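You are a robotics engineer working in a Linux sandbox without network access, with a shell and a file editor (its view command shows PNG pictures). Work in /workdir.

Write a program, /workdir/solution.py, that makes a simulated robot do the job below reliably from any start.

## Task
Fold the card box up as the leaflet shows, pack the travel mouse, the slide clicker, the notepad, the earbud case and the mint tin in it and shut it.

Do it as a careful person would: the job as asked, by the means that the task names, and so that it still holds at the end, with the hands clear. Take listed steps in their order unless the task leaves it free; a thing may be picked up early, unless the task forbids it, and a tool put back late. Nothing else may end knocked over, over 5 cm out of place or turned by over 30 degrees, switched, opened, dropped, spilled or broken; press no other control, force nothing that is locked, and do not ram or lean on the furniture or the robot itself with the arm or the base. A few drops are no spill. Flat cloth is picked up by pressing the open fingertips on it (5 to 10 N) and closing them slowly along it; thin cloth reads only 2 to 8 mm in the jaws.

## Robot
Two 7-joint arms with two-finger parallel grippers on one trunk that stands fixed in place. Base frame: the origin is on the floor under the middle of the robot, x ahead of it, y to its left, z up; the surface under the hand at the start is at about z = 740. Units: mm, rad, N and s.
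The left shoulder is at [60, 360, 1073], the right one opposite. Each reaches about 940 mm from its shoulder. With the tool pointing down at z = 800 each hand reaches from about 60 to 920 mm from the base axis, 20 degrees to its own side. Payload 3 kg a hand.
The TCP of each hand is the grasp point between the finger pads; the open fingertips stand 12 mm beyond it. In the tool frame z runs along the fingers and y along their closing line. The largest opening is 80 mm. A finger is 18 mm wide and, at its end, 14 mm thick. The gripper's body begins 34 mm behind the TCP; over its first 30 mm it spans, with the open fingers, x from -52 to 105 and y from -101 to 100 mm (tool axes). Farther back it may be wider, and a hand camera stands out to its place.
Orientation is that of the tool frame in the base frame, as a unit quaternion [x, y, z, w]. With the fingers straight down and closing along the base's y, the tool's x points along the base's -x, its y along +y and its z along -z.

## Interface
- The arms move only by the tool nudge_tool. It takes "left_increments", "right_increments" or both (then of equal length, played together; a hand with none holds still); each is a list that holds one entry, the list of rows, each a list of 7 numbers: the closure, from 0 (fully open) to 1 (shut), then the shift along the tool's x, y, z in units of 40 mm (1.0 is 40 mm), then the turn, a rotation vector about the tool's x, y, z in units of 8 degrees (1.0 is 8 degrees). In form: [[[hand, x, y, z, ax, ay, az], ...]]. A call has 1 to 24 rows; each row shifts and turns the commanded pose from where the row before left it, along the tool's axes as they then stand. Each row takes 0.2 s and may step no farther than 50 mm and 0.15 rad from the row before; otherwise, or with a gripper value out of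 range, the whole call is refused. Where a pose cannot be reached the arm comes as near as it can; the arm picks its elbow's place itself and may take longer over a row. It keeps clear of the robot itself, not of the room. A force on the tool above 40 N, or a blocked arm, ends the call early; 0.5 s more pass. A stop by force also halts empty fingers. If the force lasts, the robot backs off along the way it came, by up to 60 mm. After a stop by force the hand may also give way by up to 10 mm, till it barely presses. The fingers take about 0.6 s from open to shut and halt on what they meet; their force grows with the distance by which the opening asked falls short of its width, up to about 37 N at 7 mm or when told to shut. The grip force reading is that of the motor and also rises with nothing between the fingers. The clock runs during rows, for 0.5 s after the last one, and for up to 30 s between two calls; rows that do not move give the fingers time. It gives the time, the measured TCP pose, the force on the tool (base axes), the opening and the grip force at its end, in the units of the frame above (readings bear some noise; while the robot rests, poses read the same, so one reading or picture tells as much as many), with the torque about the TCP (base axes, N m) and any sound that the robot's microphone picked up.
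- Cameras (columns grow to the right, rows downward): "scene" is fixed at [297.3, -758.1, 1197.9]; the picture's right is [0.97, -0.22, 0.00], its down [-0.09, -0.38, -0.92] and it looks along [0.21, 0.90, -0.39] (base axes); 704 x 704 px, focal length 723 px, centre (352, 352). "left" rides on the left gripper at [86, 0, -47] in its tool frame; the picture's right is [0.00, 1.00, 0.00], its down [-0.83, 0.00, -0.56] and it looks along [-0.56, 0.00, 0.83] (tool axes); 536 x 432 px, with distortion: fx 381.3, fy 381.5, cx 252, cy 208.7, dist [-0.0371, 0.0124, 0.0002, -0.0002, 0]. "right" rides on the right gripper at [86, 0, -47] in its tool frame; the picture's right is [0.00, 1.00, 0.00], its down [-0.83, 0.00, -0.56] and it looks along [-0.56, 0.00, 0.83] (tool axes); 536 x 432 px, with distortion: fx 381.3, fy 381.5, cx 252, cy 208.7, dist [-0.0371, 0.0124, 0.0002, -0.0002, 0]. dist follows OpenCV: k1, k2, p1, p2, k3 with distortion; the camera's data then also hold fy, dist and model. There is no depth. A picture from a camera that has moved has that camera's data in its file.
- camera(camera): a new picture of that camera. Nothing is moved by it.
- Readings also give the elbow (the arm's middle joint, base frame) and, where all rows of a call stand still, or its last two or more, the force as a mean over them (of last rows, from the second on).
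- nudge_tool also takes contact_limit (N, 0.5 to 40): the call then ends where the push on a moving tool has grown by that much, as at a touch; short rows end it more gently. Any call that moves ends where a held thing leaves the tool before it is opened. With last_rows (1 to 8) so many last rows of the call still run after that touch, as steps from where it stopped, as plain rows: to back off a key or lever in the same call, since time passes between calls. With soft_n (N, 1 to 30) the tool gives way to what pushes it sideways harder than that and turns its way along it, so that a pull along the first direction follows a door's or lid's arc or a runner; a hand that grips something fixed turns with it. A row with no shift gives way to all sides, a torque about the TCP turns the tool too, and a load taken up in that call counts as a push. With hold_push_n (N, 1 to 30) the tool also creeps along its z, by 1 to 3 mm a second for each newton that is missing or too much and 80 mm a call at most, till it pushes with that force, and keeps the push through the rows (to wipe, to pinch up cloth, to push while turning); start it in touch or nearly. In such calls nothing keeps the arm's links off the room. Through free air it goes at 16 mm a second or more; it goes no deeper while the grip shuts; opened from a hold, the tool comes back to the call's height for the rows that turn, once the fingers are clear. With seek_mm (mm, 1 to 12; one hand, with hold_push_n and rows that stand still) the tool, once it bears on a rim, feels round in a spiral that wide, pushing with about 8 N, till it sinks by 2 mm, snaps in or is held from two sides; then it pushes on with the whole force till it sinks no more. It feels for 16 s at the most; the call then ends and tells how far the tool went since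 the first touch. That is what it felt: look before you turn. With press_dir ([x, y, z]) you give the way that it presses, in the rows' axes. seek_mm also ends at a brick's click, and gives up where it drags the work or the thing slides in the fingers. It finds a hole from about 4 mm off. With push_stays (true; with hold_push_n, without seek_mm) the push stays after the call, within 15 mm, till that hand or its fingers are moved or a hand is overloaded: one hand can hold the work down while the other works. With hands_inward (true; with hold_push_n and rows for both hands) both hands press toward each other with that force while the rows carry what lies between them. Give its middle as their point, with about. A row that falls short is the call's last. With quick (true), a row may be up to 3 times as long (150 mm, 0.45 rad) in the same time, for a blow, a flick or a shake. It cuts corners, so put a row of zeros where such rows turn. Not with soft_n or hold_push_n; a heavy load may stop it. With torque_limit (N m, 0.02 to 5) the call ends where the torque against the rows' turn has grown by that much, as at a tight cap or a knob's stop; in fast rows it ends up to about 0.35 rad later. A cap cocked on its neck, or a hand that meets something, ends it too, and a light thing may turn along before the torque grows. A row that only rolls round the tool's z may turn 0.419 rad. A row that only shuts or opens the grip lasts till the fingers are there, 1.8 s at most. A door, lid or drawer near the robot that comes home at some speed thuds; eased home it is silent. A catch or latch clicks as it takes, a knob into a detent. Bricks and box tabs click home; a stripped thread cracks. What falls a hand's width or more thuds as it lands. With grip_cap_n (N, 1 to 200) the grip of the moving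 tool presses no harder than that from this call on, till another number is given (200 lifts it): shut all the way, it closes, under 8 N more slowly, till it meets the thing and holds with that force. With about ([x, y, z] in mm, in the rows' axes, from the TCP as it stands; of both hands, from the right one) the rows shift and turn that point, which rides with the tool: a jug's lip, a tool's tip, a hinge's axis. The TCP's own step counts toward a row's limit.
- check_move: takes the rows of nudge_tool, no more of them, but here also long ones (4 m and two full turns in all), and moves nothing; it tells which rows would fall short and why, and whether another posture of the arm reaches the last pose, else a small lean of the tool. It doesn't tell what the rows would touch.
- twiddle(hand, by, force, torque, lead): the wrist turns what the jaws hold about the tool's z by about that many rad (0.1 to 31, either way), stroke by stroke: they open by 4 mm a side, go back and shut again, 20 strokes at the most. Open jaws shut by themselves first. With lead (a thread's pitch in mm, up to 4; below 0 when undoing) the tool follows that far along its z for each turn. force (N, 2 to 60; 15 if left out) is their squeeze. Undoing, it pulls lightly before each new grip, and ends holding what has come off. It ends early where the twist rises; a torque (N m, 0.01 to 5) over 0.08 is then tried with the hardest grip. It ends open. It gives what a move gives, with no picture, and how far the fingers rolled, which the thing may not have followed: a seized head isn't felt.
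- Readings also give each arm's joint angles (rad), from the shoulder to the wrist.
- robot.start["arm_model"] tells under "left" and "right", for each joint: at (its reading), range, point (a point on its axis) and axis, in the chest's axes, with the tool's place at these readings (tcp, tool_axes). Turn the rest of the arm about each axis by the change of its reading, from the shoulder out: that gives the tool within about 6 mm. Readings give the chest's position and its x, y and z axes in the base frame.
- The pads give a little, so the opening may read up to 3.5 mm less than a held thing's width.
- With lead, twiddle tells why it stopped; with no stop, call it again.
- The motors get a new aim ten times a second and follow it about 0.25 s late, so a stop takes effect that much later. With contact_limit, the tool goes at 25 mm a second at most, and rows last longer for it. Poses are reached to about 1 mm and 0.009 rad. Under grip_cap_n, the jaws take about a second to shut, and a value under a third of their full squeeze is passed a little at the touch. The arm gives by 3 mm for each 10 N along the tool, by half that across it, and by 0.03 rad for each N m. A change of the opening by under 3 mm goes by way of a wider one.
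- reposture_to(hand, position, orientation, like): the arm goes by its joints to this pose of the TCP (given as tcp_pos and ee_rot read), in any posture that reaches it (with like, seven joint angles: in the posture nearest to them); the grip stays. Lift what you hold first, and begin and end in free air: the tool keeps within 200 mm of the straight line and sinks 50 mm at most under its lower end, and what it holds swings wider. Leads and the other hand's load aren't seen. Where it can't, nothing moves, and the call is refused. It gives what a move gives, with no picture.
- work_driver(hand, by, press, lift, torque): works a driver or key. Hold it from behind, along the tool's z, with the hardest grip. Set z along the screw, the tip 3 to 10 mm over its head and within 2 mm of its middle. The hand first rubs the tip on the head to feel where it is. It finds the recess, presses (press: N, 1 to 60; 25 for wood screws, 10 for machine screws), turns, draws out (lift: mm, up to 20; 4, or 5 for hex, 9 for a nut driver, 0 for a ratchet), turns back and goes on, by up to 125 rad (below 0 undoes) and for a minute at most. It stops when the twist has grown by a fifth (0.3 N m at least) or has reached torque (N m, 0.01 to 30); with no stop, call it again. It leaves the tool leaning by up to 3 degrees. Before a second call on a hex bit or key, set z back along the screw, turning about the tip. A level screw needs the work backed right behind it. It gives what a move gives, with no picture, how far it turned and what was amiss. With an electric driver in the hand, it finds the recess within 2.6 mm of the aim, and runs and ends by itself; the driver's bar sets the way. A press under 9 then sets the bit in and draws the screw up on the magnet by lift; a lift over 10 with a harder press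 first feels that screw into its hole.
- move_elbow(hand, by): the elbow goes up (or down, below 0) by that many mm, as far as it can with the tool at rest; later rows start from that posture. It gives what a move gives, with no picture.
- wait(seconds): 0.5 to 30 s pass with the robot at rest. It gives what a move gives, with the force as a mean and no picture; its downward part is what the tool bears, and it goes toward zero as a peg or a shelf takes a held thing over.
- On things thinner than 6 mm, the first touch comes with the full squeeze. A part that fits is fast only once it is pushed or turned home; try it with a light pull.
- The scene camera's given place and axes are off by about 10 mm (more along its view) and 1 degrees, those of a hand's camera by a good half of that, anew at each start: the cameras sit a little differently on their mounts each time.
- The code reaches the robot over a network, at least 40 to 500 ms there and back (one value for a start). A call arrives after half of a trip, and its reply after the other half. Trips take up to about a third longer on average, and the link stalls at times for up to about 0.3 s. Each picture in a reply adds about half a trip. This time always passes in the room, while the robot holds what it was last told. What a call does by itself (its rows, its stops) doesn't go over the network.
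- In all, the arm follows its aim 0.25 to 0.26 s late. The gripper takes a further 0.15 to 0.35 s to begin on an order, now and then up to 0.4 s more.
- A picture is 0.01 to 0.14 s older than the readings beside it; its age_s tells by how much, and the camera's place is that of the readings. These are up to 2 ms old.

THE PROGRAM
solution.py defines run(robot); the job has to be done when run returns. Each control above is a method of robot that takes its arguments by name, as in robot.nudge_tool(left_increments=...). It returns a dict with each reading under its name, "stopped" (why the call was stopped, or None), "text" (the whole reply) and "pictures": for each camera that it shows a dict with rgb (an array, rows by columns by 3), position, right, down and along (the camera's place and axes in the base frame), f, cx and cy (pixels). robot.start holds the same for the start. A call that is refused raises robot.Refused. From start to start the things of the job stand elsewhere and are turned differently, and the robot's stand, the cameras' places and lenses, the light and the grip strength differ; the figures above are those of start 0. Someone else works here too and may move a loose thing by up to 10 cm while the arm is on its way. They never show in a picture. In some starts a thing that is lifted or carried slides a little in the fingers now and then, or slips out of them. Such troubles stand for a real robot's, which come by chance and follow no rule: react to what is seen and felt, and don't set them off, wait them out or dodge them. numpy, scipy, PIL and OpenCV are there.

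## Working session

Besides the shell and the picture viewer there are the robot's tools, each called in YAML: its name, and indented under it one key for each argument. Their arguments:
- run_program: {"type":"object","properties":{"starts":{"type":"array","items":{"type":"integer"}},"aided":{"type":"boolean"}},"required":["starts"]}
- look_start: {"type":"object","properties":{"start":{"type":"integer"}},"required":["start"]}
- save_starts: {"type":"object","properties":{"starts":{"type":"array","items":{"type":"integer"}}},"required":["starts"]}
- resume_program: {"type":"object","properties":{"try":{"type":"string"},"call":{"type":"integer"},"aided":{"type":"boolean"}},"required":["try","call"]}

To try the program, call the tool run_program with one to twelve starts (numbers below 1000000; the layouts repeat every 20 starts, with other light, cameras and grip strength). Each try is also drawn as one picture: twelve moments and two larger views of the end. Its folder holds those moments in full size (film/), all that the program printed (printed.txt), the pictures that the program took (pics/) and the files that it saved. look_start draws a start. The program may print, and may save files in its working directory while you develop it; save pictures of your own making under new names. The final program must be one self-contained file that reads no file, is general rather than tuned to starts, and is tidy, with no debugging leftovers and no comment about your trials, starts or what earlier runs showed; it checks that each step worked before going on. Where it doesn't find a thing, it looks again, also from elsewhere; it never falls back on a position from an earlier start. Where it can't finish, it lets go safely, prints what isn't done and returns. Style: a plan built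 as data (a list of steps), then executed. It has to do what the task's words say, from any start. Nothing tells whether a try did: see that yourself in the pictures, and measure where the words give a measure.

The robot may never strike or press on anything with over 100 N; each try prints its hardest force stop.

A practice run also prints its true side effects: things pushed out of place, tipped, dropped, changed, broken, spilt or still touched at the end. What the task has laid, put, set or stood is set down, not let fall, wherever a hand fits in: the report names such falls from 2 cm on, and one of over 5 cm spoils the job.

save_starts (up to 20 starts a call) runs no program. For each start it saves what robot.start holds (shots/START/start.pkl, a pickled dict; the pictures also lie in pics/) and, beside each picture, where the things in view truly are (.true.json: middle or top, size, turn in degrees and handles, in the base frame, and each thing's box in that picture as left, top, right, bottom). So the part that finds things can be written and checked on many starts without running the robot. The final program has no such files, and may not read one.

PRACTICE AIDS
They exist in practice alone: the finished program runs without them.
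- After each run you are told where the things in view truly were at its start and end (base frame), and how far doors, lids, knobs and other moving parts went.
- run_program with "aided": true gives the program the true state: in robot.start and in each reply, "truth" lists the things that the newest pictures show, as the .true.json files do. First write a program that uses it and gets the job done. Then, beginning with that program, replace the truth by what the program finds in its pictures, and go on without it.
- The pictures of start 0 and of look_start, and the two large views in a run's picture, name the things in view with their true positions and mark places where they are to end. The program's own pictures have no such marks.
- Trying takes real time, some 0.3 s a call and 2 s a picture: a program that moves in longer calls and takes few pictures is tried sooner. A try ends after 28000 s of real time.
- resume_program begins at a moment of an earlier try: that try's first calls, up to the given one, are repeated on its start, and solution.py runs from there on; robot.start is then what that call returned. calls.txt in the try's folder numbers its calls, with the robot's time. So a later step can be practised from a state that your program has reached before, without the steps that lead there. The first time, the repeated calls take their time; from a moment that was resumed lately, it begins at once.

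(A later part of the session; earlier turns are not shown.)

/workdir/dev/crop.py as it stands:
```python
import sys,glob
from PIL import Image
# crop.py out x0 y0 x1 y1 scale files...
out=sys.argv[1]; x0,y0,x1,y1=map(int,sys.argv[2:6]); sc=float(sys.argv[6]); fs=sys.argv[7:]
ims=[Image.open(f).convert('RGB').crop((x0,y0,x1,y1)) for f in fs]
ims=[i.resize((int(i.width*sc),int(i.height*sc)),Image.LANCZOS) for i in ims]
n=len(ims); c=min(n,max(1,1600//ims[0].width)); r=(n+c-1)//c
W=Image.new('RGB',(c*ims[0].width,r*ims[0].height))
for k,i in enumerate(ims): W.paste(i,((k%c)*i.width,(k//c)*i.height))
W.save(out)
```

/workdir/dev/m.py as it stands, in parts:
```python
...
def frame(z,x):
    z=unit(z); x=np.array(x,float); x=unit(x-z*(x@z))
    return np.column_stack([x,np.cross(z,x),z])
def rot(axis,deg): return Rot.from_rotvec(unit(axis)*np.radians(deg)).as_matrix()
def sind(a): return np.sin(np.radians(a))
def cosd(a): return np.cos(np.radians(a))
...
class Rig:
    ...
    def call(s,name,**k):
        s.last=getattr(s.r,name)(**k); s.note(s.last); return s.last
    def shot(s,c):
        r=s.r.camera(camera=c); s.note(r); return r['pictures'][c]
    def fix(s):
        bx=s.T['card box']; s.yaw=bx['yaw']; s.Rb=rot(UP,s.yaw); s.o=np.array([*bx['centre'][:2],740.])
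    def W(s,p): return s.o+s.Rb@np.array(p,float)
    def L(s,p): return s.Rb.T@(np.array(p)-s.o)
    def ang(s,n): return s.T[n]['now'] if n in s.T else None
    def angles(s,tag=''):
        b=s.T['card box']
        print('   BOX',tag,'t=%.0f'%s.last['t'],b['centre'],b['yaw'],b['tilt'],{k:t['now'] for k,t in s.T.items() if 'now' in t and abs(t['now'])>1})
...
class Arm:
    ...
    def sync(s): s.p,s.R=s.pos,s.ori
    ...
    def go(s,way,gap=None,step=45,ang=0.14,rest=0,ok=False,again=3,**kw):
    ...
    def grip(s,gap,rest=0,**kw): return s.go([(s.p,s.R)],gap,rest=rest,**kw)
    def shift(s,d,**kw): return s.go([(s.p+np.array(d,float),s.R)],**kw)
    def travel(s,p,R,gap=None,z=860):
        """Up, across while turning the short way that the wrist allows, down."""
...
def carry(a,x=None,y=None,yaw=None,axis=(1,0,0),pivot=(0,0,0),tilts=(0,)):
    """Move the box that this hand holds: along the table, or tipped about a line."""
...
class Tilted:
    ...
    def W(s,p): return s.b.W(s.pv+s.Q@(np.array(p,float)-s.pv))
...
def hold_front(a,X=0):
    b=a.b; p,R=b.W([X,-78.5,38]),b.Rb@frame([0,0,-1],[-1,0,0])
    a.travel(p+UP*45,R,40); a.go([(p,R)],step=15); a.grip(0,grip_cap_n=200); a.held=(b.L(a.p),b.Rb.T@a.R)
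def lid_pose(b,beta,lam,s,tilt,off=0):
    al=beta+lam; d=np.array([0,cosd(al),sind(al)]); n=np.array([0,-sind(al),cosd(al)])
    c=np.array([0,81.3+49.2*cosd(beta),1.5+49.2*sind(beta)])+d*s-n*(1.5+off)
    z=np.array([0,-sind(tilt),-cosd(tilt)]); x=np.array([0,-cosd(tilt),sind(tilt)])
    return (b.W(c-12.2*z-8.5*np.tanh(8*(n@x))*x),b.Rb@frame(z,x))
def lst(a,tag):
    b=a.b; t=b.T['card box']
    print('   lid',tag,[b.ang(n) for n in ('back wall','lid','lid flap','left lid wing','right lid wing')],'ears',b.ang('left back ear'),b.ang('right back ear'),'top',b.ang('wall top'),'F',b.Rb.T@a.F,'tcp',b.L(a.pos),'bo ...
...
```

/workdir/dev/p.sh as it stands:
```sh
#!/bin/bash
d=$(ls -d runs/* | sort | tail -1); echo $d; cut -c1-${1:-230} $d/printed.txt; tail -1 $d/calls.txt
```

```bash
cd /workdir; cat > dev/e.py <<'EOF'
def run(robot):
    b=Rig(robot); L,R=b.arm['left'],b.arm['right']
    try:
        b.shot('scene'); b.fix(); edge=405
        L.go([lid_pose(b,a,0,128,60) for a in (85,70,55,40,30)],step=20,rest=1); lst(L,'back')
        R.grip(40); R.shift(UP*50); R.shift([0,-100,0])
        z=np.array([0,sind(55),-cosd(55)]); Rr=b.Rb@frame(z,[0,1,0]); tip=lambda y,h:(b.W(np.array([0,y,h])-12.2*z),Rr)
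        R.travel(*tip(-120,36),80); R.go([tip(-88.5,36)],step=10); b.shot('scene'); lst(R,'stop'); print(R.q)
        L.go([lid_pose(b,a*.86,a*.14,128,60) for a in (45,60,75,90,100)],step=20,rest=2); lst(L,'up')
        for lam in (20,30,40,50,60):
            L.go([lid_pose(b,90,lam,128,min(60,90-lam))],step=15,rest=2,ok=True); lst(L,lam)
        b.shot('scene'); R.shift([0,-120,0]); lst(L,'alone')
        for lam in (70,76,82,86,90,92):
            L.go([lid_pose(b,90,lam,128,min(60,90-lam) if lam<90 else 0)],step=15,rest=2,ok=True); lst(L,lam)
            if lam in (76,86,92): b.shot('scene')
        b.call('wait',seconds=3); lst(L,'held')
        L.shift(UP*15,rest=3); lst(L,'off'); L.shift(UP*60,rest=3); lst(L,'free'); b.call('wait',seconds=10); b.shot('scene'); lst(L,'later')
    except Stop: b.angles('STOP')
EOF
cat dev/m.py dev/e.py > solution.py
```

```text
(no output)
```

resume_program:
  try: "042_start10"
  call: 318
  aided: true

```text
start 10: the program ran to its end; ended at 615 s after 30 calls; force stops 0; side effects: desk box lid is still touched; bd roll blue is still touched; picture: runs/044_start10/film.png
truly, at the start (base frame, mm): card box middle [549.0, 168.0, 741.0], turned 8.0 degrees; travel mouse middle [509.0, -123.0, 754.0], turned 71.0 degrees; card box inside top [548.0, 170.0, 743.0], turned 8.0 degrees; slide clicker middle [582.0, -250.0, 749.0], turned 136.0 degrees; notepad middle [680.0, -200.0, 750.0], turned -14.0 degrees; earbud case middle [647.0, -71.0, 751.0], turned 41.0 degrees; mint tin middle [770.0, -204.0, 749.0], turned 34.0 degrees; blue bag roll middle [505.0, -375.0, 822.0], turned -90.0 degrees; black bag roll middle [600.0, -375.0, 822.0], turned -90.0 degrees; green bag roll middle [695.0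, -375.0, 822.0], turned -90.0 degrees; rod middle [600.0, -463.0, 760.0], turned -90.0 degrees; card box right side middle [668.0, 185.0, 741.0], turned to 0.0 degrees (shut 90.0, open 0.0); card box back wall middle [533.0, 273.0, 741.0], turned to -0.0 degrees (shut 90.0, open 0.0); card box front wall middle [564.0, 63.0, 741.0], turned to -0.0 degrees (shut 90.0, open 0.0); card box right back ear middle [653.0, 290.0, 741.0], turned to 0.0 degrees (shut 90.0, open 0.0); card box right front ear middle [684.0, 79.0, 741.0], turned to -0.0 degrees (shut 90.0, open 0.0)
truly, at the end (base frame, mm): card box middle [532.0, 77.0, 741.0], turned 1.0 degrees; travel mouse middle [509.0, -123.0, 754.0], turned 71.0 degrees; slide clicker middle [582.0, -250.0, 749.0], turned 136.0 degrees; notepad middle [680.0, -200.0, 750.0], turned -14.0 degrees; earbud case middle [655.0, -82.0, 751.0], turned 52.0 degrees; mint tin middle [770.0, -204.0, 749.0], turned 34.0 degrees; card box lid flap middle [533.0, 25.0, 847.0], turned to 101.8 degrees (shut 90.0, open 0.0); card box lid middle [532.0, 97.0, 828.0], turned to 66.5 degrees (shut 90.0, open 0.0); card box wall top middle [533.0, -2.0, 791.0], turned to 77.1 degrees (shut 90.0, open 0.0); card box left lid wing middle [442.0, 84.0, 814.0], turned to 95.5 degrees (shut 90.0, open 0.0); card box front wall middle [533.0, -5.0, 766.0], turned to 89.6 degrees (shut 90.0, open 0.0); card box inner wall middle [533.0, 2.0, 768.0], turned to 101.9 degrees (shut 90.0, open 0.0); card box right side middle [629.0, 78.0, 766.0], turned to 89.5 degrees (shut 90.0, open 0.0); card box left side middle [435.0, 76.0, 766.0], turned to 89.5 degrees (shut 90.0, open 0.0); card box back wall middle [531.0, 161.0, 766.0], turned to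 83.6 degrees (shut 90.0, open 0.0); card box left back ear middle [462.0, 154.0, 766.0], turned to 89.1 degrees (shut 90.0, open 0.0)
truly, parts that move: card box right side turns from 90 (shut) to 0 (open) degrees: 0 at the start, 0 to 89.5 on the way, 89.5 at the end; card box back wall turns from 90 (shut) to 0 (open) degrees: -0 at the start, -0 to 90.5 on the way, 83.6 at the end; card box front wall turns from 90 (shut) to 0 (open) degrees: -0 at the start, -0 to 90.1 on the way, 89.6 at the end; card box right back ear turns from 90 (shut) to 0 (open) degrees: 0 at the start, 0 to 0 on the way, 0 at the end; card box right front ear turns from 90 (shut) to 0 (open) degrees: -0 at the start, -0 to -0 on the way, -0 at the end; card box inner wall turns from 90 (shut) to 0 (open) degrees: 102.1 at the start, 101.9 to 102.2 on the way, 101.9 at the end; card box wall top turns from 90 (shut) to 0 (open) degrees: 78.3 at the start, 77.1 to 78.3 on the way, 77.1 at the end; card box lid turns from 90 (shut) to 0 (open) degrees: 10.4 at the start, 0 to 92.3 on the way, 66.5 at the end
252.8  87.6] box [0. 0. 2.] 0.0 0 
   lid stop [35.9, 0.0, 102.1, 95.6, None] ears 84.0 None top 77.1 F [0.3 0.  0.2] tcp [ -0.4 -98.7  44.3] box [0. 0. 1.] 0.0 0 
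[0.4 0.6 0.2 2.1 1.7 0.7 0.5]
   lid up [90.2, 7.4, 102.1, 95.6, None] ears 89.8 None top 77.1 F [-0.   0.2  0. ] tcp [ -0.3  76.7 176.7] box [1. 1. 4.] 0.0 2 
   lid 20 [90.5, 18.3, 102.1, 95.6, None] ears 90.0 None top 77.1 F [-0.1  0.7  0.8] tcp [  0.2  51.2 172. ] box [1. 1. 5.] 0.0 3 
   lid 30 [90.5, 27.5, 102.1, 95.6, None] ears 90.0 None top 77.1 F [-0.2  1.   0.9] tcp [  0.5  27.4 169.7] box [ 2.  3. 10.] 0.0 6 
   lid 40 [90.5, 38.0, 102.1, 95.6, None] ears 90.0 None top 77.1 F [0.2 1.2 0.7] tcp [  0.    8.9 159. ] box [ 2.  4. 10.] 0.0 6 
   lid 50 [90.5, 49.4, 102.1, 95.6, None] ears 90.0 None top 77.1 F [0.  1.3 0.7] tcp [ -0.1  -8.4 144.1] box [ 2.  4. 10.] 0.0 6 
   lid 60 [90.5, 60.5, 102.1, 95.6, None] ears 90.0 None top 77.1 F [-0.7  1.1  0.4] tcp [  0.8 -22.5 126.7] box [ 2.  4. 10.] 0.0 6 
   lid alone [90.5, 56.6, 102.1, 95.6, None] ears 90.0 None top 77.1 F [-0.5  0.8  1.3] tcp [  0.8 -22.9 127. ] box [  1. -12.   1.] 0.0 0 
   lid 70 [90.5, 67.0, 102.1, 95.6, None] ears 90.0 None top 77.1 F [-0.   0.5  1. ] tcp [ -0.2 -33.4 108.1] box [  1. -13.   1.] 0.0 0 
   lid 76 [90.5, 73.4, 102.0, 95.6, None] ears 90.0 None top 77.1 F [0.2 0.  0.9] tcp [ -0.8 -38.6  95.8] box [  0. -13.   1.] 0.0 0 
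   lid 82 [90.5, 80.4, 102.0, 95.6, None] ears 90.0 None top 77.1 F [ 0.2 -0.1  0.8] tcp [ -0.9 -42.5  82.5] box [  0. -13.   1.] -1.0 0 
   lid 86 [90.4, 85.5, 101.9, 95.6, None] ears 90.0 None top 77.1 F [ 0.3 -0.   1.3] tcp [ -1.  -44.7  72.3] box [  0. -13.   1.] -1.0 0 
   lid 90 [90.5, 89.7, 101.9, 95.6, None] ears 90.0 None top 77.1 F [0.4 0.3 1.2] tcp [ -0.1 -46.4  63.8] box [  1. -13.   1.] -1.0 0 
   lid 92 [90.5, 92.2, 101.8, 95.6, None] ears 90.0 None top 77.1 F [-0.4 -0.   1.7] tcp [ -0.2 -48.5  59.2] box [  1. -15.   1.] -1.0 0 
   lid held [90.5, 92.3, 101.8, 95.6, None] ears 90.0 None top 77.1 F [-0.2  0.4  1.4] tcp [ -0.2 -48.5  59.1] box [  1. -15.   1.] -1.0 0 
   lid off [88.9, 86.5, 101.8, 95.6, None] ears 90.0 None top 77.1 F [0.1 0.1 0.9] tcp [  0.4 -48.7  74.4] box [  1. -16.   1.] -1.0 0 
   lid free [83.6, 66.5, 101.8, 95.6, None] ears 90.0 None top 77.1 F [-0.2  0.4  0.4] tcp [  2.  -48.4 134.5] box [  1. -22.   1.] 1.0 0 
   lid later [83.6, 66.5, 101.8, 95.5, None] ears 90.0 None top 77.1 F [-0.   0.2  0.2] tcp [  2.  -48.5 134.5] box [  1. -22.   1.] 1.0 0
```

```bash
cd /workdir; tail -9 runs/044_start10/calls.txt | tr '\n' ';'; cat > dev/e.py <<'EOF'
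def run(robot):
    b=Rig(robot); L,R=b.arm['left'],b.arm['right']
    try:
        b.shot('scene'); b.fix(); edge=405
        np.set_printoptions(precision=2)
        for t in (5,10,15,30,30,30):
            b.call('wait',seconds=t); print(b.last['t'],L.F,b.ang('lid'),b.last['text'][-200:].replace('\n',' ') if t==5 else '')
        L.shift(-UP*4,step=2,rest=3); lst(L,'deeper'); L.shift(-UP*4,step=2,rest=3); lst(L,'deeper'); b.shot('scene')
        L.shift(UP*18,step=4,rest=3); lst(L,'off'); L.shift(UP*25,step=10,rest=3); lst(L,'off'); L.shift(UP*100,step=20,rest=3); lst(L,'free'); b.call('wait',seconds=10); b.shot('scene'); lst(L,'later')
    except Stop: b.angles('STOP')
EOF
cat dev/m.py dev/e.py > solution.py
```

```text
340 593.1 s camera;341 594.6 s nudge_tool;342 596.0 s nudge_tool;343 596.3 s camera;344 600.1 s wait;345 601.6 s nudge_tool;346 603.5 s nudge_tool;347 614.2 s wait;348 614.5 s camera;
```

resume_program:
  try: "044_start10"
  call: 343
  aided: true

```text
start 10: the program ran to its end; ended at 743 s after 15 calls; force stops 0; side effects: bd roll blue is still touched; picture: runs/045_start10/film.png
truly, at the start (base frame, mm): card box middle [549.0, 168.0, 741.0], turned 8.0 degrees; travel mouse middle [509.0, -123.0, 754.0], turned 71.0 degrees; card box inside top [548.0, 170.0, 743.0], turned 8.0 degrees; slide clicker middle [582.0, -250.0, 749.0], turned 136.0 degrees; notepad middle [680.0, -200.0, 750.0], turned -14.0 degrees; earbud case middle [647.0, -71.0, 751.0], turned 41.0 degrees; mint tin middle [770.0, -204.0, 749.0], turned 34.0 degrees; blue bag roll middle [505.0, -375.0, 822.0], turned -90.0 degrees; black bag roll middle [600.0, -375.0, 822.0], turned -90.0 degrees; green bag roll middle [695.0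, -375.0, 822.0], turned -90.0 degrees; rod middle [600.0, -463.0, 760.0], turned -90.0 degrees; card box right side middle [668.0, 185.0, 741.0], turned to 0.0 degrees (shut 90.0, open 0.0); card box back wall middle [533.0, 273.0, 741.0], turned to -0.0 degrees (shut 90.0, open 0.0); card box front wall middle [564.0, 63.0, 741.0], turned to -0.0 degrees (shut 90.0, open 0.0); card box right back ear middle [653.0, 290.0, 741.0], turned to 0.0 degrees (shut 90.0, open 0.0); card box right front ear middle [684.0, 79.0, 741.0], turned to -0.0 degrees (shut 90.0, open 0.0)
truly, at the end (base frame, mm): card box middle [531.0, 78.0, 741.0], turned 0.0 degrees; travel mouse middle [509.0, -123.0, 754.0], turned 71.0 degrees; slide clicker middle [582.0, -250.0, 749.0], turned 136.0 degrees; notepad middle [680.0, -200.0, 750.0], turned -14.0 degrees; earbud case middle [655.0, -82.0, 751.0], turned 52.0 degrees; mint tin middle [770.0, -204.0, 749.0], turned 34.0 degrees; card box lid flap middle [531.0, 130.0, 917.0], turned to 101.8 degrees (shut 90.0, open 0.0); card box front wall middle [532.0, -3.0, 766.0], turned to 89.6 degrees (shut 90.0, open 0.0); card box wall top middle [532.0, 0.0, 791.0], turned to 77.0 degrees (shut 90.0, open 0.0); card box inner wall middle [532.0, 4.0, 768.0], turned to 102.0 degrees (shut 90.0, open 0.0); card box lid middle [530.0, 169.0, 853.0], turned to 55.7 degrees (shut 90.0, open 0.0); card box left lid wing middle [440.0, 150.0, 851.0], turned to 95.5 degrees (shut 90.0, open 0.0); card box left side middle [434.0, 78.0, 766.0], turned to 89.5 degrees (shut 90.0, open 0.0); card box right side middle [628.0, 79.0, 766.0], turned to 89.5 degrees (shut 90.0, open 0.0); card box left back ear middle [461.0, 158.0, 766.0], turned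 to 86.7 degrees (shut 90.0, open 0.0); card box back wall middle [530.0, 176.0, 761.0], turned to 50.7 degrees (shut 90.0, open 0.0)
truly, parts that move: card box right side turns from 90 (shut) to 0 (open) degrees: 0 at the start, 0 to 89.5 on the way, 89.5 at the end; card box back wall turns from 90 (shut) to 0 (open) degrees: -0 at the start, -0 to 90.5 on the way, 50.7 at the end; card box front wall turns from 90 (shut) to 0 (open) degrees: -0 at the start, -0 to 90.1 on the way, 89.6 at the end; card box right back ear turns from 90 (shut) to 0 (open) degrees: 0 at the start, 0 to 0 on the way, 0 at the end; card box right front ear turns from 90 (shut) to 0 (open) degrees: -0 at the start, -0 to -0 on the way, -0 at the end; card box inner wall turns from 90 (shut) to 0 (open) degrees: 102.1 at the start, 101.9 to 102.2 on the way, 102 at the end; card box wall top turns from 90 (shut) to 0 (open) degrees: 78.3 at the start, 77 to 78.3 on the way, 77 at the end; card box lid turns from 90 (shut) to 0 (open) degrees: 10.4 at the start, 0 to 92.4 on the way, 55.7 at the end
602.4 [-0.16  0.38  1.16] 92.3 2.236, 1.559, 0.876, 0.44] right_elbow: [288.9, -302.7, 1298.4] chest position: [-0.2, 0.1, 1072.8] chest axes: [[1.0, 0.0, 0.0], [0.0, 1.0, 0.0], [0.0, 0.0, 1.0]] stops so far: 1, the hardest at 44 N
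613.1 [-0.15  0.19  0.94] 92.3 
628.9 [-0.09  0.15  0.85] 92.3 
659.7 [-0.01  0.06  0.76] 92.3 
690.4 [-0.03  0.03  0.78] 92.4 
721.1 [0.02 0.05 0.78] 92.4 
   lid deeper [90.5, 92.4, 101.9, None, None] ears None None top 77.0 F [-3.03  1.28  9.73] tcp [ -0.62 -33.52  58.8 ] box [0. 0. 1.] -1.0 0 
   lid deeper [90.5, 92.4, 102.3, None, None] ears None None top 77.0 F [-3.74  1.87 16.65] tcp [  0.39 -34.    58.6 ] box [ 1.02 -0.98  1.  ] -1.0 0 
   lid off [88.3, 89.2, 101.9, None, None] ears None None top 77.0 F [0.22 0.23 0.73] tcp [ -0.91 -33.62  69.9 ] box [ 0.02 -1.    1.  ] -1.0 0 
   lid off [86.2, 80.2, 101.9, None, None] ears None None top 77.0 F [-0.12  0.41  0.41] tcp [ -0.72 -33.42  94.3 ] box [ 0.05 -3.    1.  ] 0.0 0 
   lid free [50.7, 55.7, 101.8, None, None] ears None None top 77.0 F [-0.37  0.13  0.16] tcp [ -0.3  -34.41 193.9 ] box [-0.9  -6.02  1.  ] 0.0 0 
   lid later [50.7, 55.7, 101.8, 95.5, None] ears 86.7 None top 77.0 F [ 0.02 -0.05  0.06] tcp [ -0.3  -34.41 193.9 ] box [-0.9  -6.02  1.  ] 0.0 0
```

```bash
cd /workdir; dev/p.sh 330
```

```text
runs/045_start10
602.4 [-0.16  0.38  1.16] 92.3 2.236, 1.559, 0.876, 0.44] right_elbow: [288.9, -302.7, 1298.4] chest position: [-0.2, 0.1, 1072.8] chest axes: [[1.0, 0.0, 0.0], [0.0, 1.0, 0.0], [0.0, 0.0, 1.0]] stops so far: 1, the hardest at 44 N
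613.1 [-0.15  0.19  0.94] 92.3 
628.9 [-0.09  0.15  0.85] 92.3 
659.7 [-0.01  0.06  0.76] 92.3 
690.4 [-0.03  0.03  0.78] 92.4 
721.1 [0.02 0.05 0.78] 92.4 
   lid deeper [90.5, 92.4, 101.9, None, None] ears None None top 77.0 F [-3.03  1.28  9.73] tcp [ -0.62 -33.52  58.8 ] box [0. 0. 1.] -1.0 0 
   lid deeper [90.5, 92.4, 102.3, None, None] ears None None top 77.0 F [-3.74  1.87 16.65] tcp [  0.39 -34.    58.6 ] box [ 1.02 -0.98  1.  ] -1.0 0 
   lid off [88.3, 89.2, 101.9, None, None] ears None None top 77.0 F [0.22 0.23 0.73] tcp [ -0.91 -33.62  69.9 ] box [ 0.02 -1.    1.  ] -1.0 0 
   lid off [86.2, 80.2, 101.9, None, None] ears None None top 77.0 F [-0.12  0.41  0.41] tcp [ -0.72 -33.42  94.3 ] box [ 0.05 -3.    1.  ] 0.0 0 
   lid free [50.7, 55.7, 101.8, None, None] ears None None top 77.0 F [-0.37  0.13  0.16] tcp [ -0.3  -34.41 193.9 ] box [-0.9  -6.02  1.  ] 0.0 0 
   lid later [50.7, 55.7, 101.8, 95.5, None] ears 86.7 None top 77.0 F [ 0.02 -0.05  0.06] tcp [ -0.3  -34.41 193.9 ] box [-0.9  -6.02  1.  ] 0.0 0 
358 742.5 s camera
```

```bash
cd /workdir; ls runs/044_start10/pics | tail -14; ls runs/045_start10/pics | tail; grep -h -o '"name": "card box right lid wing"[^}]*' runs/044_start10/pics/*true* 2>/dev/null | tail -3; python dev/crop.py pics/t.png 150 250 450 500 2 $(ls runs/044_start10/pics/*scene.png | tail -6)
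```

```text
386_scene.json
386_scene.png
393_scene.json
393_scene.png
400_scene.json
400_scene.png
404_scene.json
404_scene.png
407_scene.json
407_scene.png
410_scene.json
410_scene.png
415_scene.json
415_scene.png
412_scene.json
412_scene.png
413_scene.json
413_scene.png
424_scene.json
424_scene.png
429_scene.json
429_scene.png
```

View /workdir/pics/t.png

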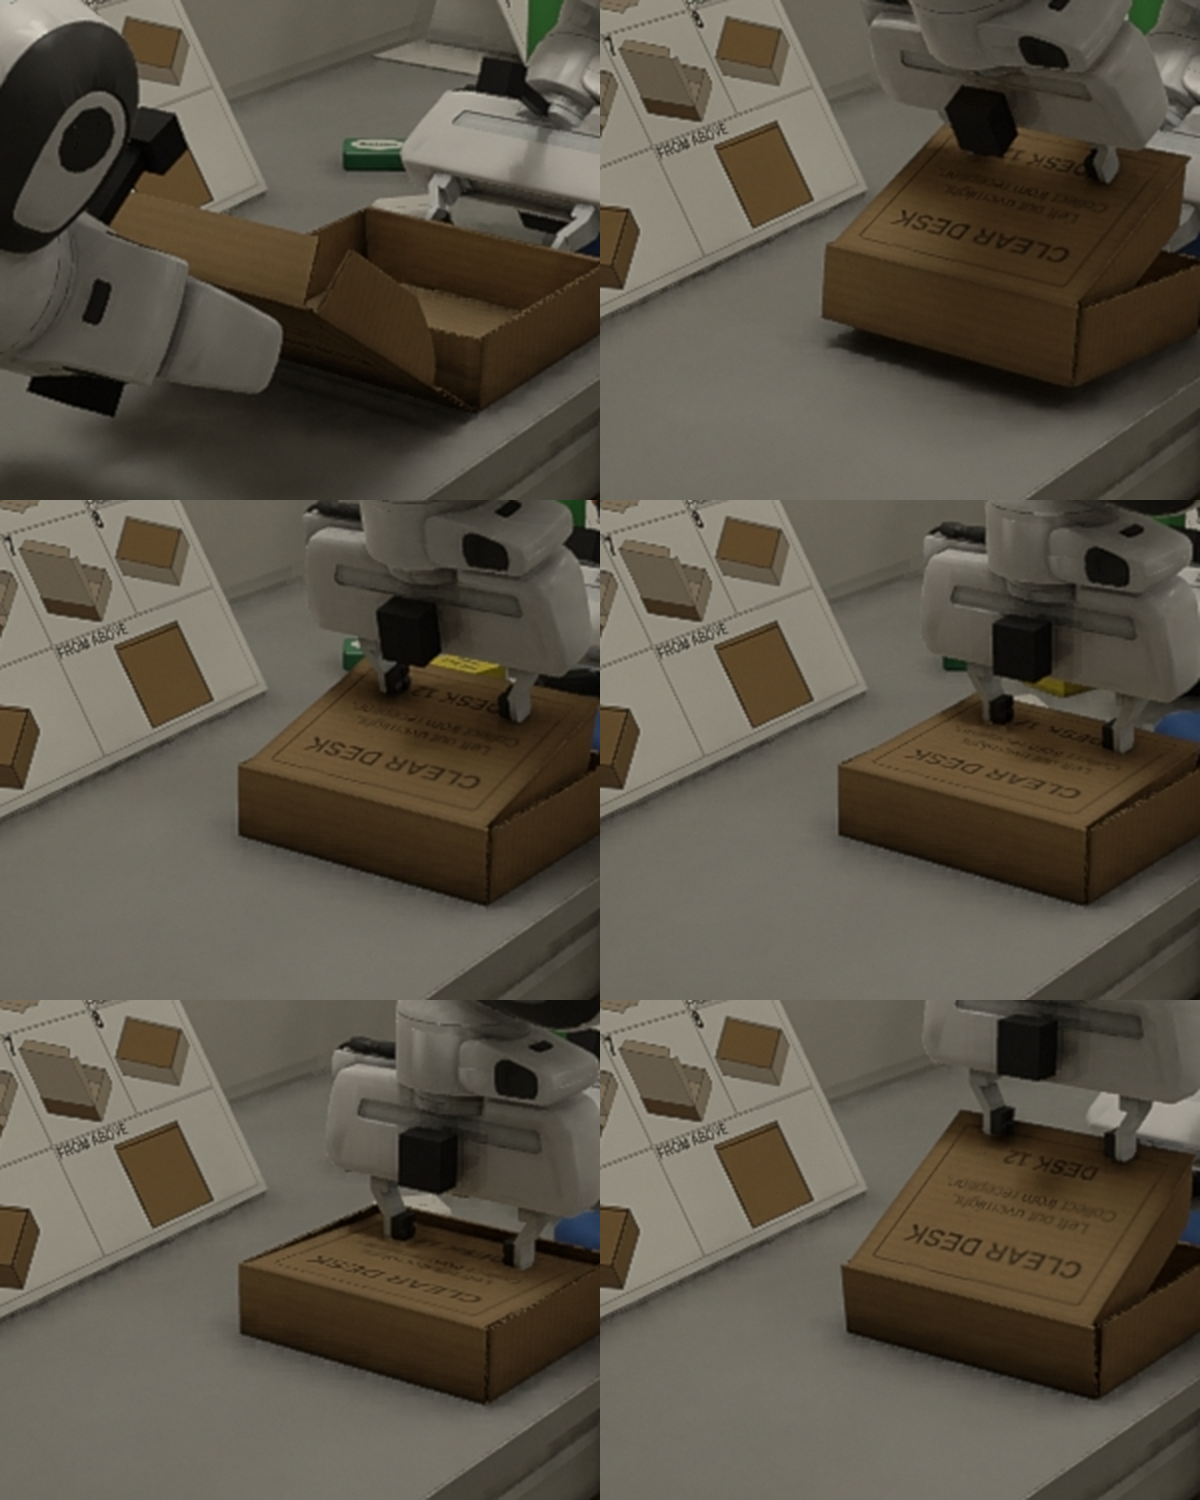

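```bash
cd /workdir; cat >> dev/m.py <<'EOF'
ITEMS=[('travel mouse',0,54,(-40,33),'Y',0),('slide clicker',0,32,(-34,-30),'Y',0),('notepad',0,50,(53,-21),'Y',0),('earbud case',90,44,(47,40),'X',0),('mint tin',90,42,(50,-21),'Y',20)]
def pack(a,name,turn,w,at,line,on):
    b=a.b; b.shot('scene'); t=b.T[name]; yaw=t['yaw']+turn-90
    yaw=(yaw+90-20)%180-90+20
    R=rot(UP,yaw)@frame([0,0,-1],[-1,0,0]); p=np.array([*t['centre'][:2],740+19.5])
    a.travel(p+UP*50,R,min(80,w+24),z=900); b.shot(a.h); a.go([(p,R)],step=15); F0=a.F; a.grip(0,grip_cap_n=20); a.shift(UP*60,rest=3); print(name,'gap',a.gap,'F',a.F,F0)
    R=b.Rb@frame([0,0,-1],[-1,0,0] if line=='Y' else [0,-1,0]); p=b.W([*at,3+on+19.5])
    a.travel(p+UP*55,R,z=880); a.go([(p+UP*6,R)],step=15); a.go([(p-UP*3,R)],step=3,contact_limit=3,ok=True); print(' set',b.L(a.pos),a.F)
    a.grip(w+5,rest=1,grip_cap_n=200); a.shift(UP*70); b.shot(a.h); t=b.T[name]; print(' ->',b.L(t['centre']),t['yaw'],t['tilt'],b.L(b.T['card box']['centre']))
def slant(b,y,z,tilt,X=0):
    d=np.array([0,sind(tilt),-cosd(tilt)])
    return (b.W(np.array([X,y,z])-12.2*d),b.Rb@frame(d,[0,np.sign(tilt),0]))
EOF
cat > dev/e.py <<'EOF'
def run(robot):
    b=Rig(robot); L,R=b.arm['left'],b.arm['right']
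    try:
        L.shift(UP*60); b.shot('scene'); b.fix(); edge=405
        hold_front(R); carry(R,edge+125,100,0); carry(R,pivot=(0,-83,0),tilts=(5,9,13)); b.angles('pitched')
        L.travel(*slant(b,345,100,-60),80,z=920); b.shot('scene'); lst(L,'above')
        L.go([slant(b,345,33,-60),slant(b,262,33,-60)],step=15); lst(L,'under')
        L.go([slant(b,262,48,-60)],step=15); carry(R,pivot=(0,-83,0),tilts=(8,4,0)); lst(L,'lowered')
        L.go([lid_pose(b,a*.86,a*.14,np.interp(a,[25,60],[140,128]),60) for a in (25,35,45,55,65,75,85,95,105)],step=20,rest=1); lst(L,'up')
        b.call('wait',seconds=10)
        L.go([lid_pose(b,a,0,128,60) for a in (85,70,55,40,32)],step=20,rest=1); L.shift([0,60,0]); lst(L,'back')
        R.grip(36); R.go([(b.W([0,-78.5,17.5]),R.R)],step=3,contact_limit=30,ok=True); lst(R,'press'); R.shift(UP*70); b.shot('scene'); b.fix(); lst(R,'free')
        for it in ITEMS: pack(R,*it)
        b.shot('scene'); b.angles()
    except Stop: b.angles('STOP')
EOF
cat dev/m.py dev/e.py > solution.py
```

```text
(no output)
```

resume_program:
  try: "038_start10"
  call: 265
  aided: true

```text
start 10: the program ran to its end; ended at 609 s after 81 calls; force stops 0; side effects: none; picture: runs/046_start10/film.png
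truly, at the start (base frame, mm): card box middle [549.0, 168.0, 741.0], turned 8.0 degrees; travel mouse middle [509.0, -123.0, 754.0], turned 71.0 degrees; card box inside top [548.0, 170.0, 743.0], turned 8.0 degrees; slide clicker middle [582.0, -250.0, 749.0], turned 136.0 degrees; notepad middle [680.0, -200.0, 750.0], turned -14.0 degrees; earbud case middle [647.0, -71.0, 751.0], turned 41.0 degrees; mint tin middle [770.0, -204.0, 749.0], turned 34.0 degrees; blue bag roll middle [505.0, -375.0, 822.0], turned -90.0 degrees; black bag roll middle [600.0, -375.0, 822.0], turned -90.0 degrees; green bag roll middle [695.0, -375.0, 822.0], turned -90.0 degrees; rod middle [600.0, -463.0, 760.0], turned -90.0 degrees; card box right side middle [668.0, 185.0, 741.0], turned to 0.0 degrees (shut 90.0, open 0.0); card box back wall middle [533.0, 273.0, 741.0], turned to -0.0 degrees (shut 90.0, open 0.0); card box front wall middle [564.0, 63.0, 741.0], turned to -0.0 degrees (shut 90.0, open 0.0); card box right back ear middle [653.0, 290.0, 741.0], turned to 0.0 degrees (shut 90.0, open 0.0); card box right front ear middle [684.0, 79.0, 741.0], turned to -0.0 degrees (shut 90.0, open 0.0)
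truly, at the end (base frame, mm): card box middle [537.0, 97.0, 741.0], turned -1.0 degrees; travel mouse middle [492.0, 133.0, 757.0], turned 91.0 degrees; card box inside top [537.0, 99.0, 743.0], turned -1.0 degrees; slide clicker middle [503.0, 68.0, 752.0], turned 90.0 degrees; notepad middle [592.0, 76.0, 753.0], turned -90.0 degrees; earbud case middle [581.0, 140.0, 754.0], turned 90.0 degrees; mint tin middle [580.0, 79.0, 772.0], turned 0.0 degrees; card box lid flap middle [542.0, 343.0, 881.0], turned to 50.1 degrees (shut 90.0, open 0.0); card box wall top middle [535.0, 19.0, 791.0], turned to 77.5 degrees (shut 90.0, open 0.0); card box right side middle [634.0, 95.0, 766.0], turned to 88.5 degrees (shut 90.0, open 0.0); card box inner wall middle [535.0, 23.0, 768.0], turned to 101.4 degrees (shut 90.0, open 0.0); card box front wall middle [535.0, 15.0, 766.0], turned to 89.6 degrees (shut 90.0, open 0.0); card box right back ear middle [608.0, 177.0, 767.0], turned to 83.8 degrees (shut 90.0, open 0.0); card box lid middle [541.0, 280.0, 816.0], turned to -1.2 degrees (shut 90.0, open 0.0); card box back wall middle [539.0, 198.0, 756.0], turned to 37.2 degrees (shut 90.0, open 0.0); card box left lid wing middle [450.0, 273.0, 833.0], turned to 95.6 degrees (shut 90.0, open 0.0)
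truly, parts that move: card box right side turns from 90 (shut) to 0 (open) degrees: 0 at the start, 0 to 89.1 on the way, 88.5 at the end; card box back wall turns from 90 (shut) to 0 (open) degrees: -0 at the start, -2.9 to 90.5 on the way, 37.2 at the end; card box front wall turns from 90 (shut) to 0 (open) degrees: -0 at the start, -0 to 90.5 on the way, 89.6 at the end; card box right back ear turns from 90 (shut) to 0 (open) degrees: 0 at the start, 0 to 85.1 on the way, 83.8 at the end; card box right front ear turns from 90 (shut) to 0 (open) degrees: -0 at the start, -0 to -0 on the way, -0 at the end; card box right lid wing turns from 90 (shut) to 0 (open) degrees: 60.5 at the start, 50.2 to 142.6 on the way, 82.9 at the end; card box wall top turns from 90 (shut) to 0 (open) degrees: 82.6 at the start, 77.5 to 82.6 on the way, 77.5 at the end; card box inner wall turns from 90 (shut) to 0 (open) degrees: 96.5 at the start, 96.5 to 101.8 on the way, 101.4 at the end
 ear': 82.4, 'right back ear': 82.3, 'back wall': -2.2}
   lid above [-2.2, -1.1, 50.3, 95.6, 82.9] ears 82.4 82.3 top 79.1 F [0.  0.5 0.4] tcp [ -0.5 354.3 106.1] box [ 1. -4. 19.] 0.0 12 
   lid under [-2.2, -1.1, 50.3, 95.6, 82.9] ears 82.4 82.3 top 79.0 F [-0.6 -0.3  1. ] tcp [ -0.1 274.6  39.6] box [ 1. -3. 19.] 0.0 12 
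   lid lowered [-2.0, 8.4, 50.2, 95.6, 82.9] ears 82.4 82.3 top 79.0 F [ 0.3 -0.4  0. ] tcp [ -0.1 275.8  54.5] box [ 2. -1.  3.] 0.0 1 
   lid up [90.5, 12.8, 50.1, 95.6, 82.9] ears 90.0 82.3 top 78.7 F [-0.1  0.8 -0.4] tcp [  2.3  66.1 173.7] box [ 2. -1.  3.] 0.0 1 
   lid back [42.4, 0.0, 50.1, 95.6, 82.9] ears 85.1 85.1 top 78.6 F [0.4 0.2 0.2] tcp [  0.3 309.9  93.7] box [ 2. -1.  2.] 0.0 0 
   lid press [42.4, -0.0, 50.1, 95.6, 82.9] ears 85.0 85.0 top 77.5 F [-0.5 -0.5  3.8] tcp [ -0.2 -78.9  19.2] box [ 2. -1.  1.] 0.0 0 
   lid free [42.4, -0.0, 50.1, 95.6, 82.9] ears 85.0 85.0 top 77.5 F [-0.5  0.1  0.2] tcp [ -3.5 -78.   86.7] box [0. 0. 1.] 0.0 0 
travel mouse gap 53.5 F [-0.   0.1 -0.2] [-0.1  0.1 -1. ]
  ! right stopped in row 3 (right hand): the force on the tool changed by as muc  err [0.4 1.6 5.5]
 set [-39.6  34.6  25. ] [-0.7  0.2 -0.3]
 -> [-41.  36.  17.] 90.0 0 [-3.  7.  1.]
slide clicker gap 31.5 F [-0.1 -0.  -0.1] [0.1 0.4 0.3]
  ! right stopped in row 2 (right hand): the force on the tool changed by as muc  err [-0.7 -0.9  9.6]
 set [-34.7 -30.9  29.1] [ 0.  -0.1  0.7]
 -> [-36. -32.  12.] 90.0 0 [-4. -2.  1.]
notepad gap 49.6 F [-0.2 -0.  -0.1] [ 0.  -1.   0.6]
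  ! right stopped in row 3 (right hand): the force on the tool changed by as muc  err [-0.1 -1.3  3. ]
 set [ 52.9 -22.3  22.5] [-0.5 -0.1 -0.3]
 -> [ 54. -23.  13.] -90.0 0 [-4. -2.  1.]
earbud case gap 43.9 F [0.  0.3 0.1] [ 0.5 -0.3  0.3]
  ! right stopped in row 3 (right hand): the force on the tool changed by as muc  err [0.6 0.  2.2]
 set [47.6 40.  21.7] [0.3 0.  0.1]
 -> [49. 41. 14.] 90.0 0 [ 5. -2.  1.]
mint tin gap 41.4 F [-0.3  0.1  0.1] [-0.1 -0.4 -0.6]
  ! right stopped in row 3 (right hand): the force on the tool changed by as muc  err [-2.   0.8  0.4]
 set [ 48.  -20.2  39.9] [-0.1 -0.5  0.1]
 -> [ 48. -20.  32.] 0.0 0 [ 5. -2.  1.]
   BOX  t=608 [537.0, 97.0, 741.0] -1.0 0 {'lid flap': 50.1, 'wall top': 77.5, 'inner wall': 101.4, 'front wall': 89.6, 'lid': -1.2, 'left lid wing': 95.6, 'right lid wing': 82.9, 'left side': 88.8, 'right side': 88.5, 'left back ear': 84.3, 'right back ear': 83.8, 'back wall': 37.2, 'left front ear': 89.6}
```

```bash
cd /workdir; dev/p.sh 330
```

```text
runs/046_start10
   BOX pitched t=478 [531.0, 96.0, 759.0] 0.0 12 {'lid flap': 50.3, 'wall top': 79.3, 'inner wall': 101.1, 'front wall': 89.6, 'lid': -1.1, 'left lid wing': 95.7, 'right lid wing': 82.9, 'left side': 89.0, 'right side': 89.1, 'left back ear': 82.4, 'right back ear': 82.3, 'back wall': -2.2}
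   lid above [-2.2, -1.1, 50.3, 95.6, 82.9] ears 82.4 82.3 top 79.1 F [0.  0.5 0.4] tcp [ -0.5 354.3 106.1] box [ 1. -4. 19.] 0.0 12 
   lid under [-2.2, -1.1, 50.3, 95.6, 82.9] ears 82.4 82.3 top 79.0 F [-0.6 -0.3  1. ] tcp [ -0.1 274.6  39.6] box [ 1. -3. 19.] 0.0 12 
   lid lowered [-2.0, 8.4, 50.2, 95.6, 82.9] ears 82.4 82.3 top 79.0 F [ 0.3 -0.4  0. ] tcp [ -0.1 275.8  54.5] box [ 2. -1.  3.] 0.0 1 
   lid up [90.5, 12.8, 50.1, 95.6, 82.9] ears 90.0 82.3 top 78.7 F [-0.1  0.8 -0.4] tcp [  2.3  66.1 173.7] box [ 2. -1.  3.] 0.0 1 
   lid back [42.4, 0.0, 50.1, 95.6, 82.9] ears 85.1 85.1 top 78.6 F [0.4 0.2 0.2] tcp [  0.3 309.9  93.7] box [ 2. -1.  2.] 0.0 0 
   lid press [42.4, -0.0, 50.1, 95.6, 82.9] ears 85.0 85.0 top 77.5 F [-0.5 -0.5  3.8] tcp [ -0.2 -78.9  19.2] box [ 2. -1.  1.] 0.0 0 
   lid free [42.4, -0.0, 50.1, 95.6, 82.9] ears 85.0 85.0 top 77.5 F [-0.5  0.1  0.2] tcp [ -3.5 -78.   86.7] box [0. 0. 1.] 0.0 0 
travel mouse gap 53.5 F [-0.   0.1 -0.2] [-0.1  0.1 -1. ]
  ! right stopped in row 3 (right hand): the force on the tool changed by as muc  err [0.4 1.6 5.5]
 set [-39.6  34.6  25. ] [-0.7  0.2 -0.3]
 -> [-41.  36.  17.] 90.0 0 [-3.  7.  1.]
slide clicker gap 31.5 F [-0.1 -0.  -0.1] [0.1 0.4 0.3]
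  ! right stopped in row 2 (right hand): the force on the tool changed by as muc  err [-0.7 -0.9  9.6]
 set [-34.7 -30.9  29.1] [ 0.  -0.1  0.7]
 -> [-36. -32.  12.] 90.0 0 [-4. -2.  1.]
notepad gap 49.6 F [-0.2 -0.  -0.1] [ 0.  -1.   0.6]
  ! right stopped in row 3 (right hand): the force on the tool changed by as muc  err [-0.1 -1.3  3. ]
 set [ 52.9 -22.3  22.5] [-0.5 -0.1 -0.3]
 -> [ 54. -23.  13.] -90.0 0 [-4. -2.  1.]
earbud case gap 43.9 F [0.  0.3 0.1] [ 0.5 -0.3  0.3]
  ! right stopped in row 3 (right hand): the force on the tool changed by as muc  err [0.6 0.  2.2]
 set [47.6 40.  21.7] [0.3 0.  0.1]
 -> [49. 41. 14.] 90.0 0 [ 5. -2.  1.]
mint tin gap 41.4 F [-0.3  0.1  0.1] [-0.1 -0.4 -0.6]
  ! right stopped in row 3 (right hand): the force on the tool changed by as muc  err [-2.   0.8  0.4]
 set [ 48.  -20.2  39.9] [-0.1 -0.5  0.1]
 -> [ 48. -20.  32.] 0.0 0 [ 5. -2.  1.]
   BOX  t=608 [537.0, 97.0, 741.0] -1.0 0 {'lid flap': 50.1, 'wall top': 77.5, 'inner wall': 101.4, 'front wall': 89.6, 'lid': -1.2, 'left lid wing': 95.6, 'right lid wing': 82.9, 'left side': 88.8, 'right side': 88.5, 'left back ear': 84.3, 'right back ear': 83.8, 'back wall': 37.2, 'left front ear': 89.6}
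346 608.4 s camera
```

```bash
cd /workdir; cat > dev/e.py <<'EOF'
def run(robot):
    b=Rig(robot); L,R=b.arm['left'],b.arm['right']
    try:
        b.shot('scene'); b.fix(); edge=405
        R.travel(b.W([0,-78.5,80]),b.Rb@frame([0,0,-1],[-1,0,0]),30); R.go([(b.W([0,-78.5,26]),R.R)],step=15)
        for z in (20,17,14,11,8):
            R.go([(b.W([0,-78.5,z]),R.R)],step=2,rest=2,ok=True); lst(R,'press')
            if R.F[2]>27: break
        R.shift(UP*80); b.shot('scene'); b.fix(); lst(R,'free'); R.shift([0,-100,0])
        R.travel(*slant(b,-120,36,55),80); R.go([slant(b,-88.5,36,55)],step=10); b.shot('scene'); lst(R,'stop'); print(R.q)
        L.sync(); L.go([lid_pose(b,30,0,135,60)]+[lid_pose(b,a*.86,a*.14,np.interp(a,[60,100],[135,100]),60) for a in (45,60,75,90,100)],step=20,rest=2); lst(L,'up')
        for lam in (20,30,40,50,60,66):
            L.go([lid_pose(b,90,lam,np.interp(lam,[10,40],[100,70]),50)],step=15,rest=2,ok=True); lst(L,lam)
        b.shot('scene')
        R.go([slant(b,-125,40,55),slant(b,-125,92,55)],step=15); lst(L,'R off'); b.shot('scene')
        for y in (-95,-85,-78,-72):
            R.go([slant(b,y,92,55)],step=5,rest=2,ok=True); lst(R,'tuck'); print('     L',L.F)
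        b.shot('scene')
    except Stop: b.angles('STOP')
EOF
cat dev/m.py dev/e.py > solution.py
```

```text
(no output)
```

resume_program:
  try: "046_start10"
  call: 346
  aided: true

```text
start 10: the program ran to its end; ended at 654 s after 29 calls; force stops 0; side effects: desk box lid is still touched; desk box flap is still touched; picture: runs/047_start10/film.png
truly, at the start (base frame, mm): card box middle [549.0, 168.0, 741.0], turned 8.0 degrees; travel mouse middle [509.0, -123.0, 754.0], turned 71.0 degrees; card box inside top [548.0, 170.0, 743.0], turned 8.0 degrees; slide clicker middle [582.0, -250.0, 749.0], turned 136.0 degrees; notepad middle [680.0, -200.0, 750.0], turned -14.0 degrees; earbud case middle [647.0, -71.0, 751.0], turned 41.0 degrees; mint tin middle [770.0, -204.0, 749.0], turned 34.0 degrees; blue bag roll middle [505.0, -375.0, 822.0], turned -90.0 degrees; black bag roll middle [600.0, -375.0, 822.0], turned -90.0 degrees; green bag roll middle [695.0, -375.0, 822.0], turned -90.0 degrees; rod middle [600.0, -463.0, 760.0], turned -90.0 degrees; card box right side middle [668.0, 185.0, 741.0], turned to 0.0 degrees (shut 90.0, open 0.0); card box back wall middle [533.0, 273.0, 741.0], turned to -0.0 degrees (shut 90.0, open 0.0); card box front wall middle [564.0, 63.0, 741.0], turned to -0.0 degrees (shut 90.0, open 0.0); card box right back ear middle [653.0, 290.0, 741.0], turned to 0.0 degrees (shut 90.0, open 0.0); card box right front ear middle [684.0, 79.0, 741.0], turned to -0.0 degrees (shut 90.0, open 0.0)
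truly, at the end (base frame, mm): card box middle [537.0, 95.0, 741.0], turned -1.0 degrees; card box lid flap middle [536.0, 28.0, 838.0], turned to 83.4 degrees (shut 90.0, open 0.0); card box lid middle [537.0, 107.0, 823.0], turned to 65.7 degrees (shut 90.0, open 0.0); card box wall top middle [536.0, 16.0, 791.0], turned to 77.8 degrees (shut 90.0, open 0.0); card box inner wall middle [536.0, 20.0, 768.0], turned to 101.1 degrees (shut 90.0, open 0.0); card box front wall middle [536.0, 13.0, 766.0], turned to 89.6 degrees (shut 90.0, open 0.0); card box back wall middle [538.0, 176.0, 766.0], turned to 89.2 degrees (shut 90.0, open 0.0); card box left lid wing middle [447.0, 98.0, 807.0], turned to 95.6 degrees (shut 90.0, open 0.0); card box right lid wing middle [630.0, 95.0, 807.0], turned to 86.8 degrees (shut 90.0, open 0.0); card box right side middle [634.0, 93.0, 766.0], turned to 88.7 degrees (shut 90.0, open 0.0); card box left side middle [440.0, 96.0, 766.0], turned to 88.8 degrees (shut 90.0, open 0.0); box leaflet middle [876.0, 134.0, 873.0], turned -86.0 degrees; blue bag roll middle [505.0, -375.0, 822.0], turned -90.0 degrees; black bag roll middle [600.0, -375.0, 822.0], turned -90.0 degrees; green bag roll middle [695.0, -375.0, 822.0], turned -90.0 degrees
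truly, parts that move: card box right side turns from 90 (shut) to 0 (open) degrees: 0 at the start, 0 to 89.1 on the way, 88.7 at the end; card box back wall turns from 90 (shut) to 0 (open) degrees: -0 at the start, -2.2 to 90.5 on the way, 89.2 at the end; card box front wall turns from 90 (shut) to 0 (open) degrees: -0 at the start, -0 to 90.5 on the way, 89.6 at the end; card box right back ear turns from 90 (shut) to 0 (open) degrees: 0 at the start, 0 to 90.1 on the way, 89.5 at the end; card box right front ear turns from 90 (shut) to 0 (open) degrees: -0 at the start, -0 to -0 on the way, -0 at the end; card box lid flap turns from 90 (shut) to 0 (open) degrees: 50.4 at the start, 49.8 to 83.4 on the way, 83.4 at the end; card box wall top turns from 90 (shut) to 0 (open) degrees: 80.4 at the start, 77.4 to 80.4 on the way, 77.8 at the end; card box inner wall turns from 90 (shut) to 0 (open) degrees: 98.6 at the start, 98.6 to 101.8 on the way, 101.1 at the end
.0, 50.1, 95.6, None] ears 84.3 83.8 top 77.4 F [0.8 0.4 3. ] tcp [ -0.7 -78.2  19.2] box [0. 0. 1.] -1.0 0 
   lid press [37.0, -1.0, 50.1, 95.6, None] ears 84.3 83.8 top 77.4 F [-3.  -0.3  8.4] tcp [ -0.4 -78.   19.3] box [1. 0. 1.] -1.0 0 
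   lid press [37.0, -1.0, 50.1, 95.6, None] ears 84.3 83.8 top 77.5 F [-4.4 -1.4 14. ] tcp [  0.  -77.   18.8] box [1. 0. 1.] -1.0 0 
   lid press [37.0, -1.0, 50.1, 95.6, None] ears 84.3 83.8 top 79.1 F [-5.6 -0.1 19.5] tcp [  0.1 -76.7  18.6] box [1. 0. 1.] -1.0 0 
   lid free [37.0, -1.0, 50.1, 95.6, None] ears 84.3 84.1 top 79.2 F [ 0.3 -0.3 -0.1] tcp [  0.2 -79.9  88.1] box [0. 0. 1.] -1.0 0 
   lid stop [37.0, -1.0, 50.1, 95.6, None] ears 84.3 84.1 top 79.1 F [ 0.5 -0.4 -0.7] tcp [  0.3 -97.1  42.1] box [-0.  2.  1.] -1.0 0 
[0.4 0.6 0.1 2.1 1.7 0.8 0.5]
   lid up [90.5, 8.4, 50.1, 95.6, None] ears 84.3 90.0 top 79.0 F [0.1 0.6 0.6] tcp [ -0.2  83.7 148.7] box [-0.  2.  1.] -1.0 0 
   lid 20 [90.5, 19.1, 50.0, 95.6, None] ears 90.0 90.1 top 78.7 F [0.8 1.5 1.6] tcp [  0.8  68.1 139.2] box [-0.  2.  1.] -1.0 0 
   lid 30 [90.5, 30.3, 49.9, 95.6, None] ears 90.0 90.0 top 78.2 F [0.2 0.4 2.3] tcp [  1.2  57.  122.8] box [-0.  2.  1.] -1.0 0 
   lid 40 [90.5, 39.8, 49.8, 95.6, None] ears 90.0 90.0 top 78.0 F [-0.3  0.5  2.5] tcp [  1.3  47.4 113.8] box [-1.  2.  1.] -1.0 0 
   lid 50 [90.5, 49.6, 49.8, 95.6, None] ears 90.1 90.1 top 77.9 F [0.4 2.3 0.4] tcp [ -0.1  34.1 109.8] box [-1.  1.  1.] -1.0 0 
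   lid 60 [90.5, 59.4, 49.8, 95.6, None] ears 90.1 90.1 top 77.9 F [0.8 2.  0.5] tcp [ -0.2  25.7 101.5] box [-1. -0.  1.] -1.0 0 
   lid 66 [90.5, 65.1, 49.8, 95.6, None] ears 90.1 90.1 top 77.9 F [1.3 1.4 1.6] tcp [-0.8 22.3 95.4] box [-1.  1.  1.] -1.0 0 
   lid R off [90.5, 65.3, 49.8, 95.6, None] ears 90.1 90.0 top 77.9 F [ 0.3 -0.7  1. ] tcp [-1.1 22.1 95.2] box [-1. -0.  1.] -1.0 0 
   lid tuck [90.2, 64.9, 57.7, 95.6, None] ears 90.1 89.8 top 77.9 F [ 0.2 -2.2 -0.3] tcp [   0.1 -103.6   99.5] box [-1. -0.  1.] -1.0 0 
     L [-0.9  1.9  3. ]
   lid tuck [90.2, 65.1, 70.1, 95.6, None] ears 90.1 89.7 top 77.9 F [ 0.2 -2.2 -0.5] tcp [ -0.1 -93.7  98.1] box [-1. -0.  1.] -1.0 0 
     L [-0.2  2.2  3.1]
   lid tuck [90.2, 65.1, 77.2, 95.6, None] ears 90.1 89.8 top 77.8 F [ 0.2 -2.4 -0.2] tcp [  0.1 -87.1  98.3] box [-1. -0.  1.] -1.0 0 
     L [0.3 1.9 2.7]
   lid tuck [89.2, 65.7, 83.4, 95.6, None] ears 90.1 89.5 top 77.8 F [-0.6 -5.3  0.2] tcp [  0.5 -82.9  98.8] box [-1.  1.  1.] -1.0 0 
     L [-0.4  4.6  3.6]
```

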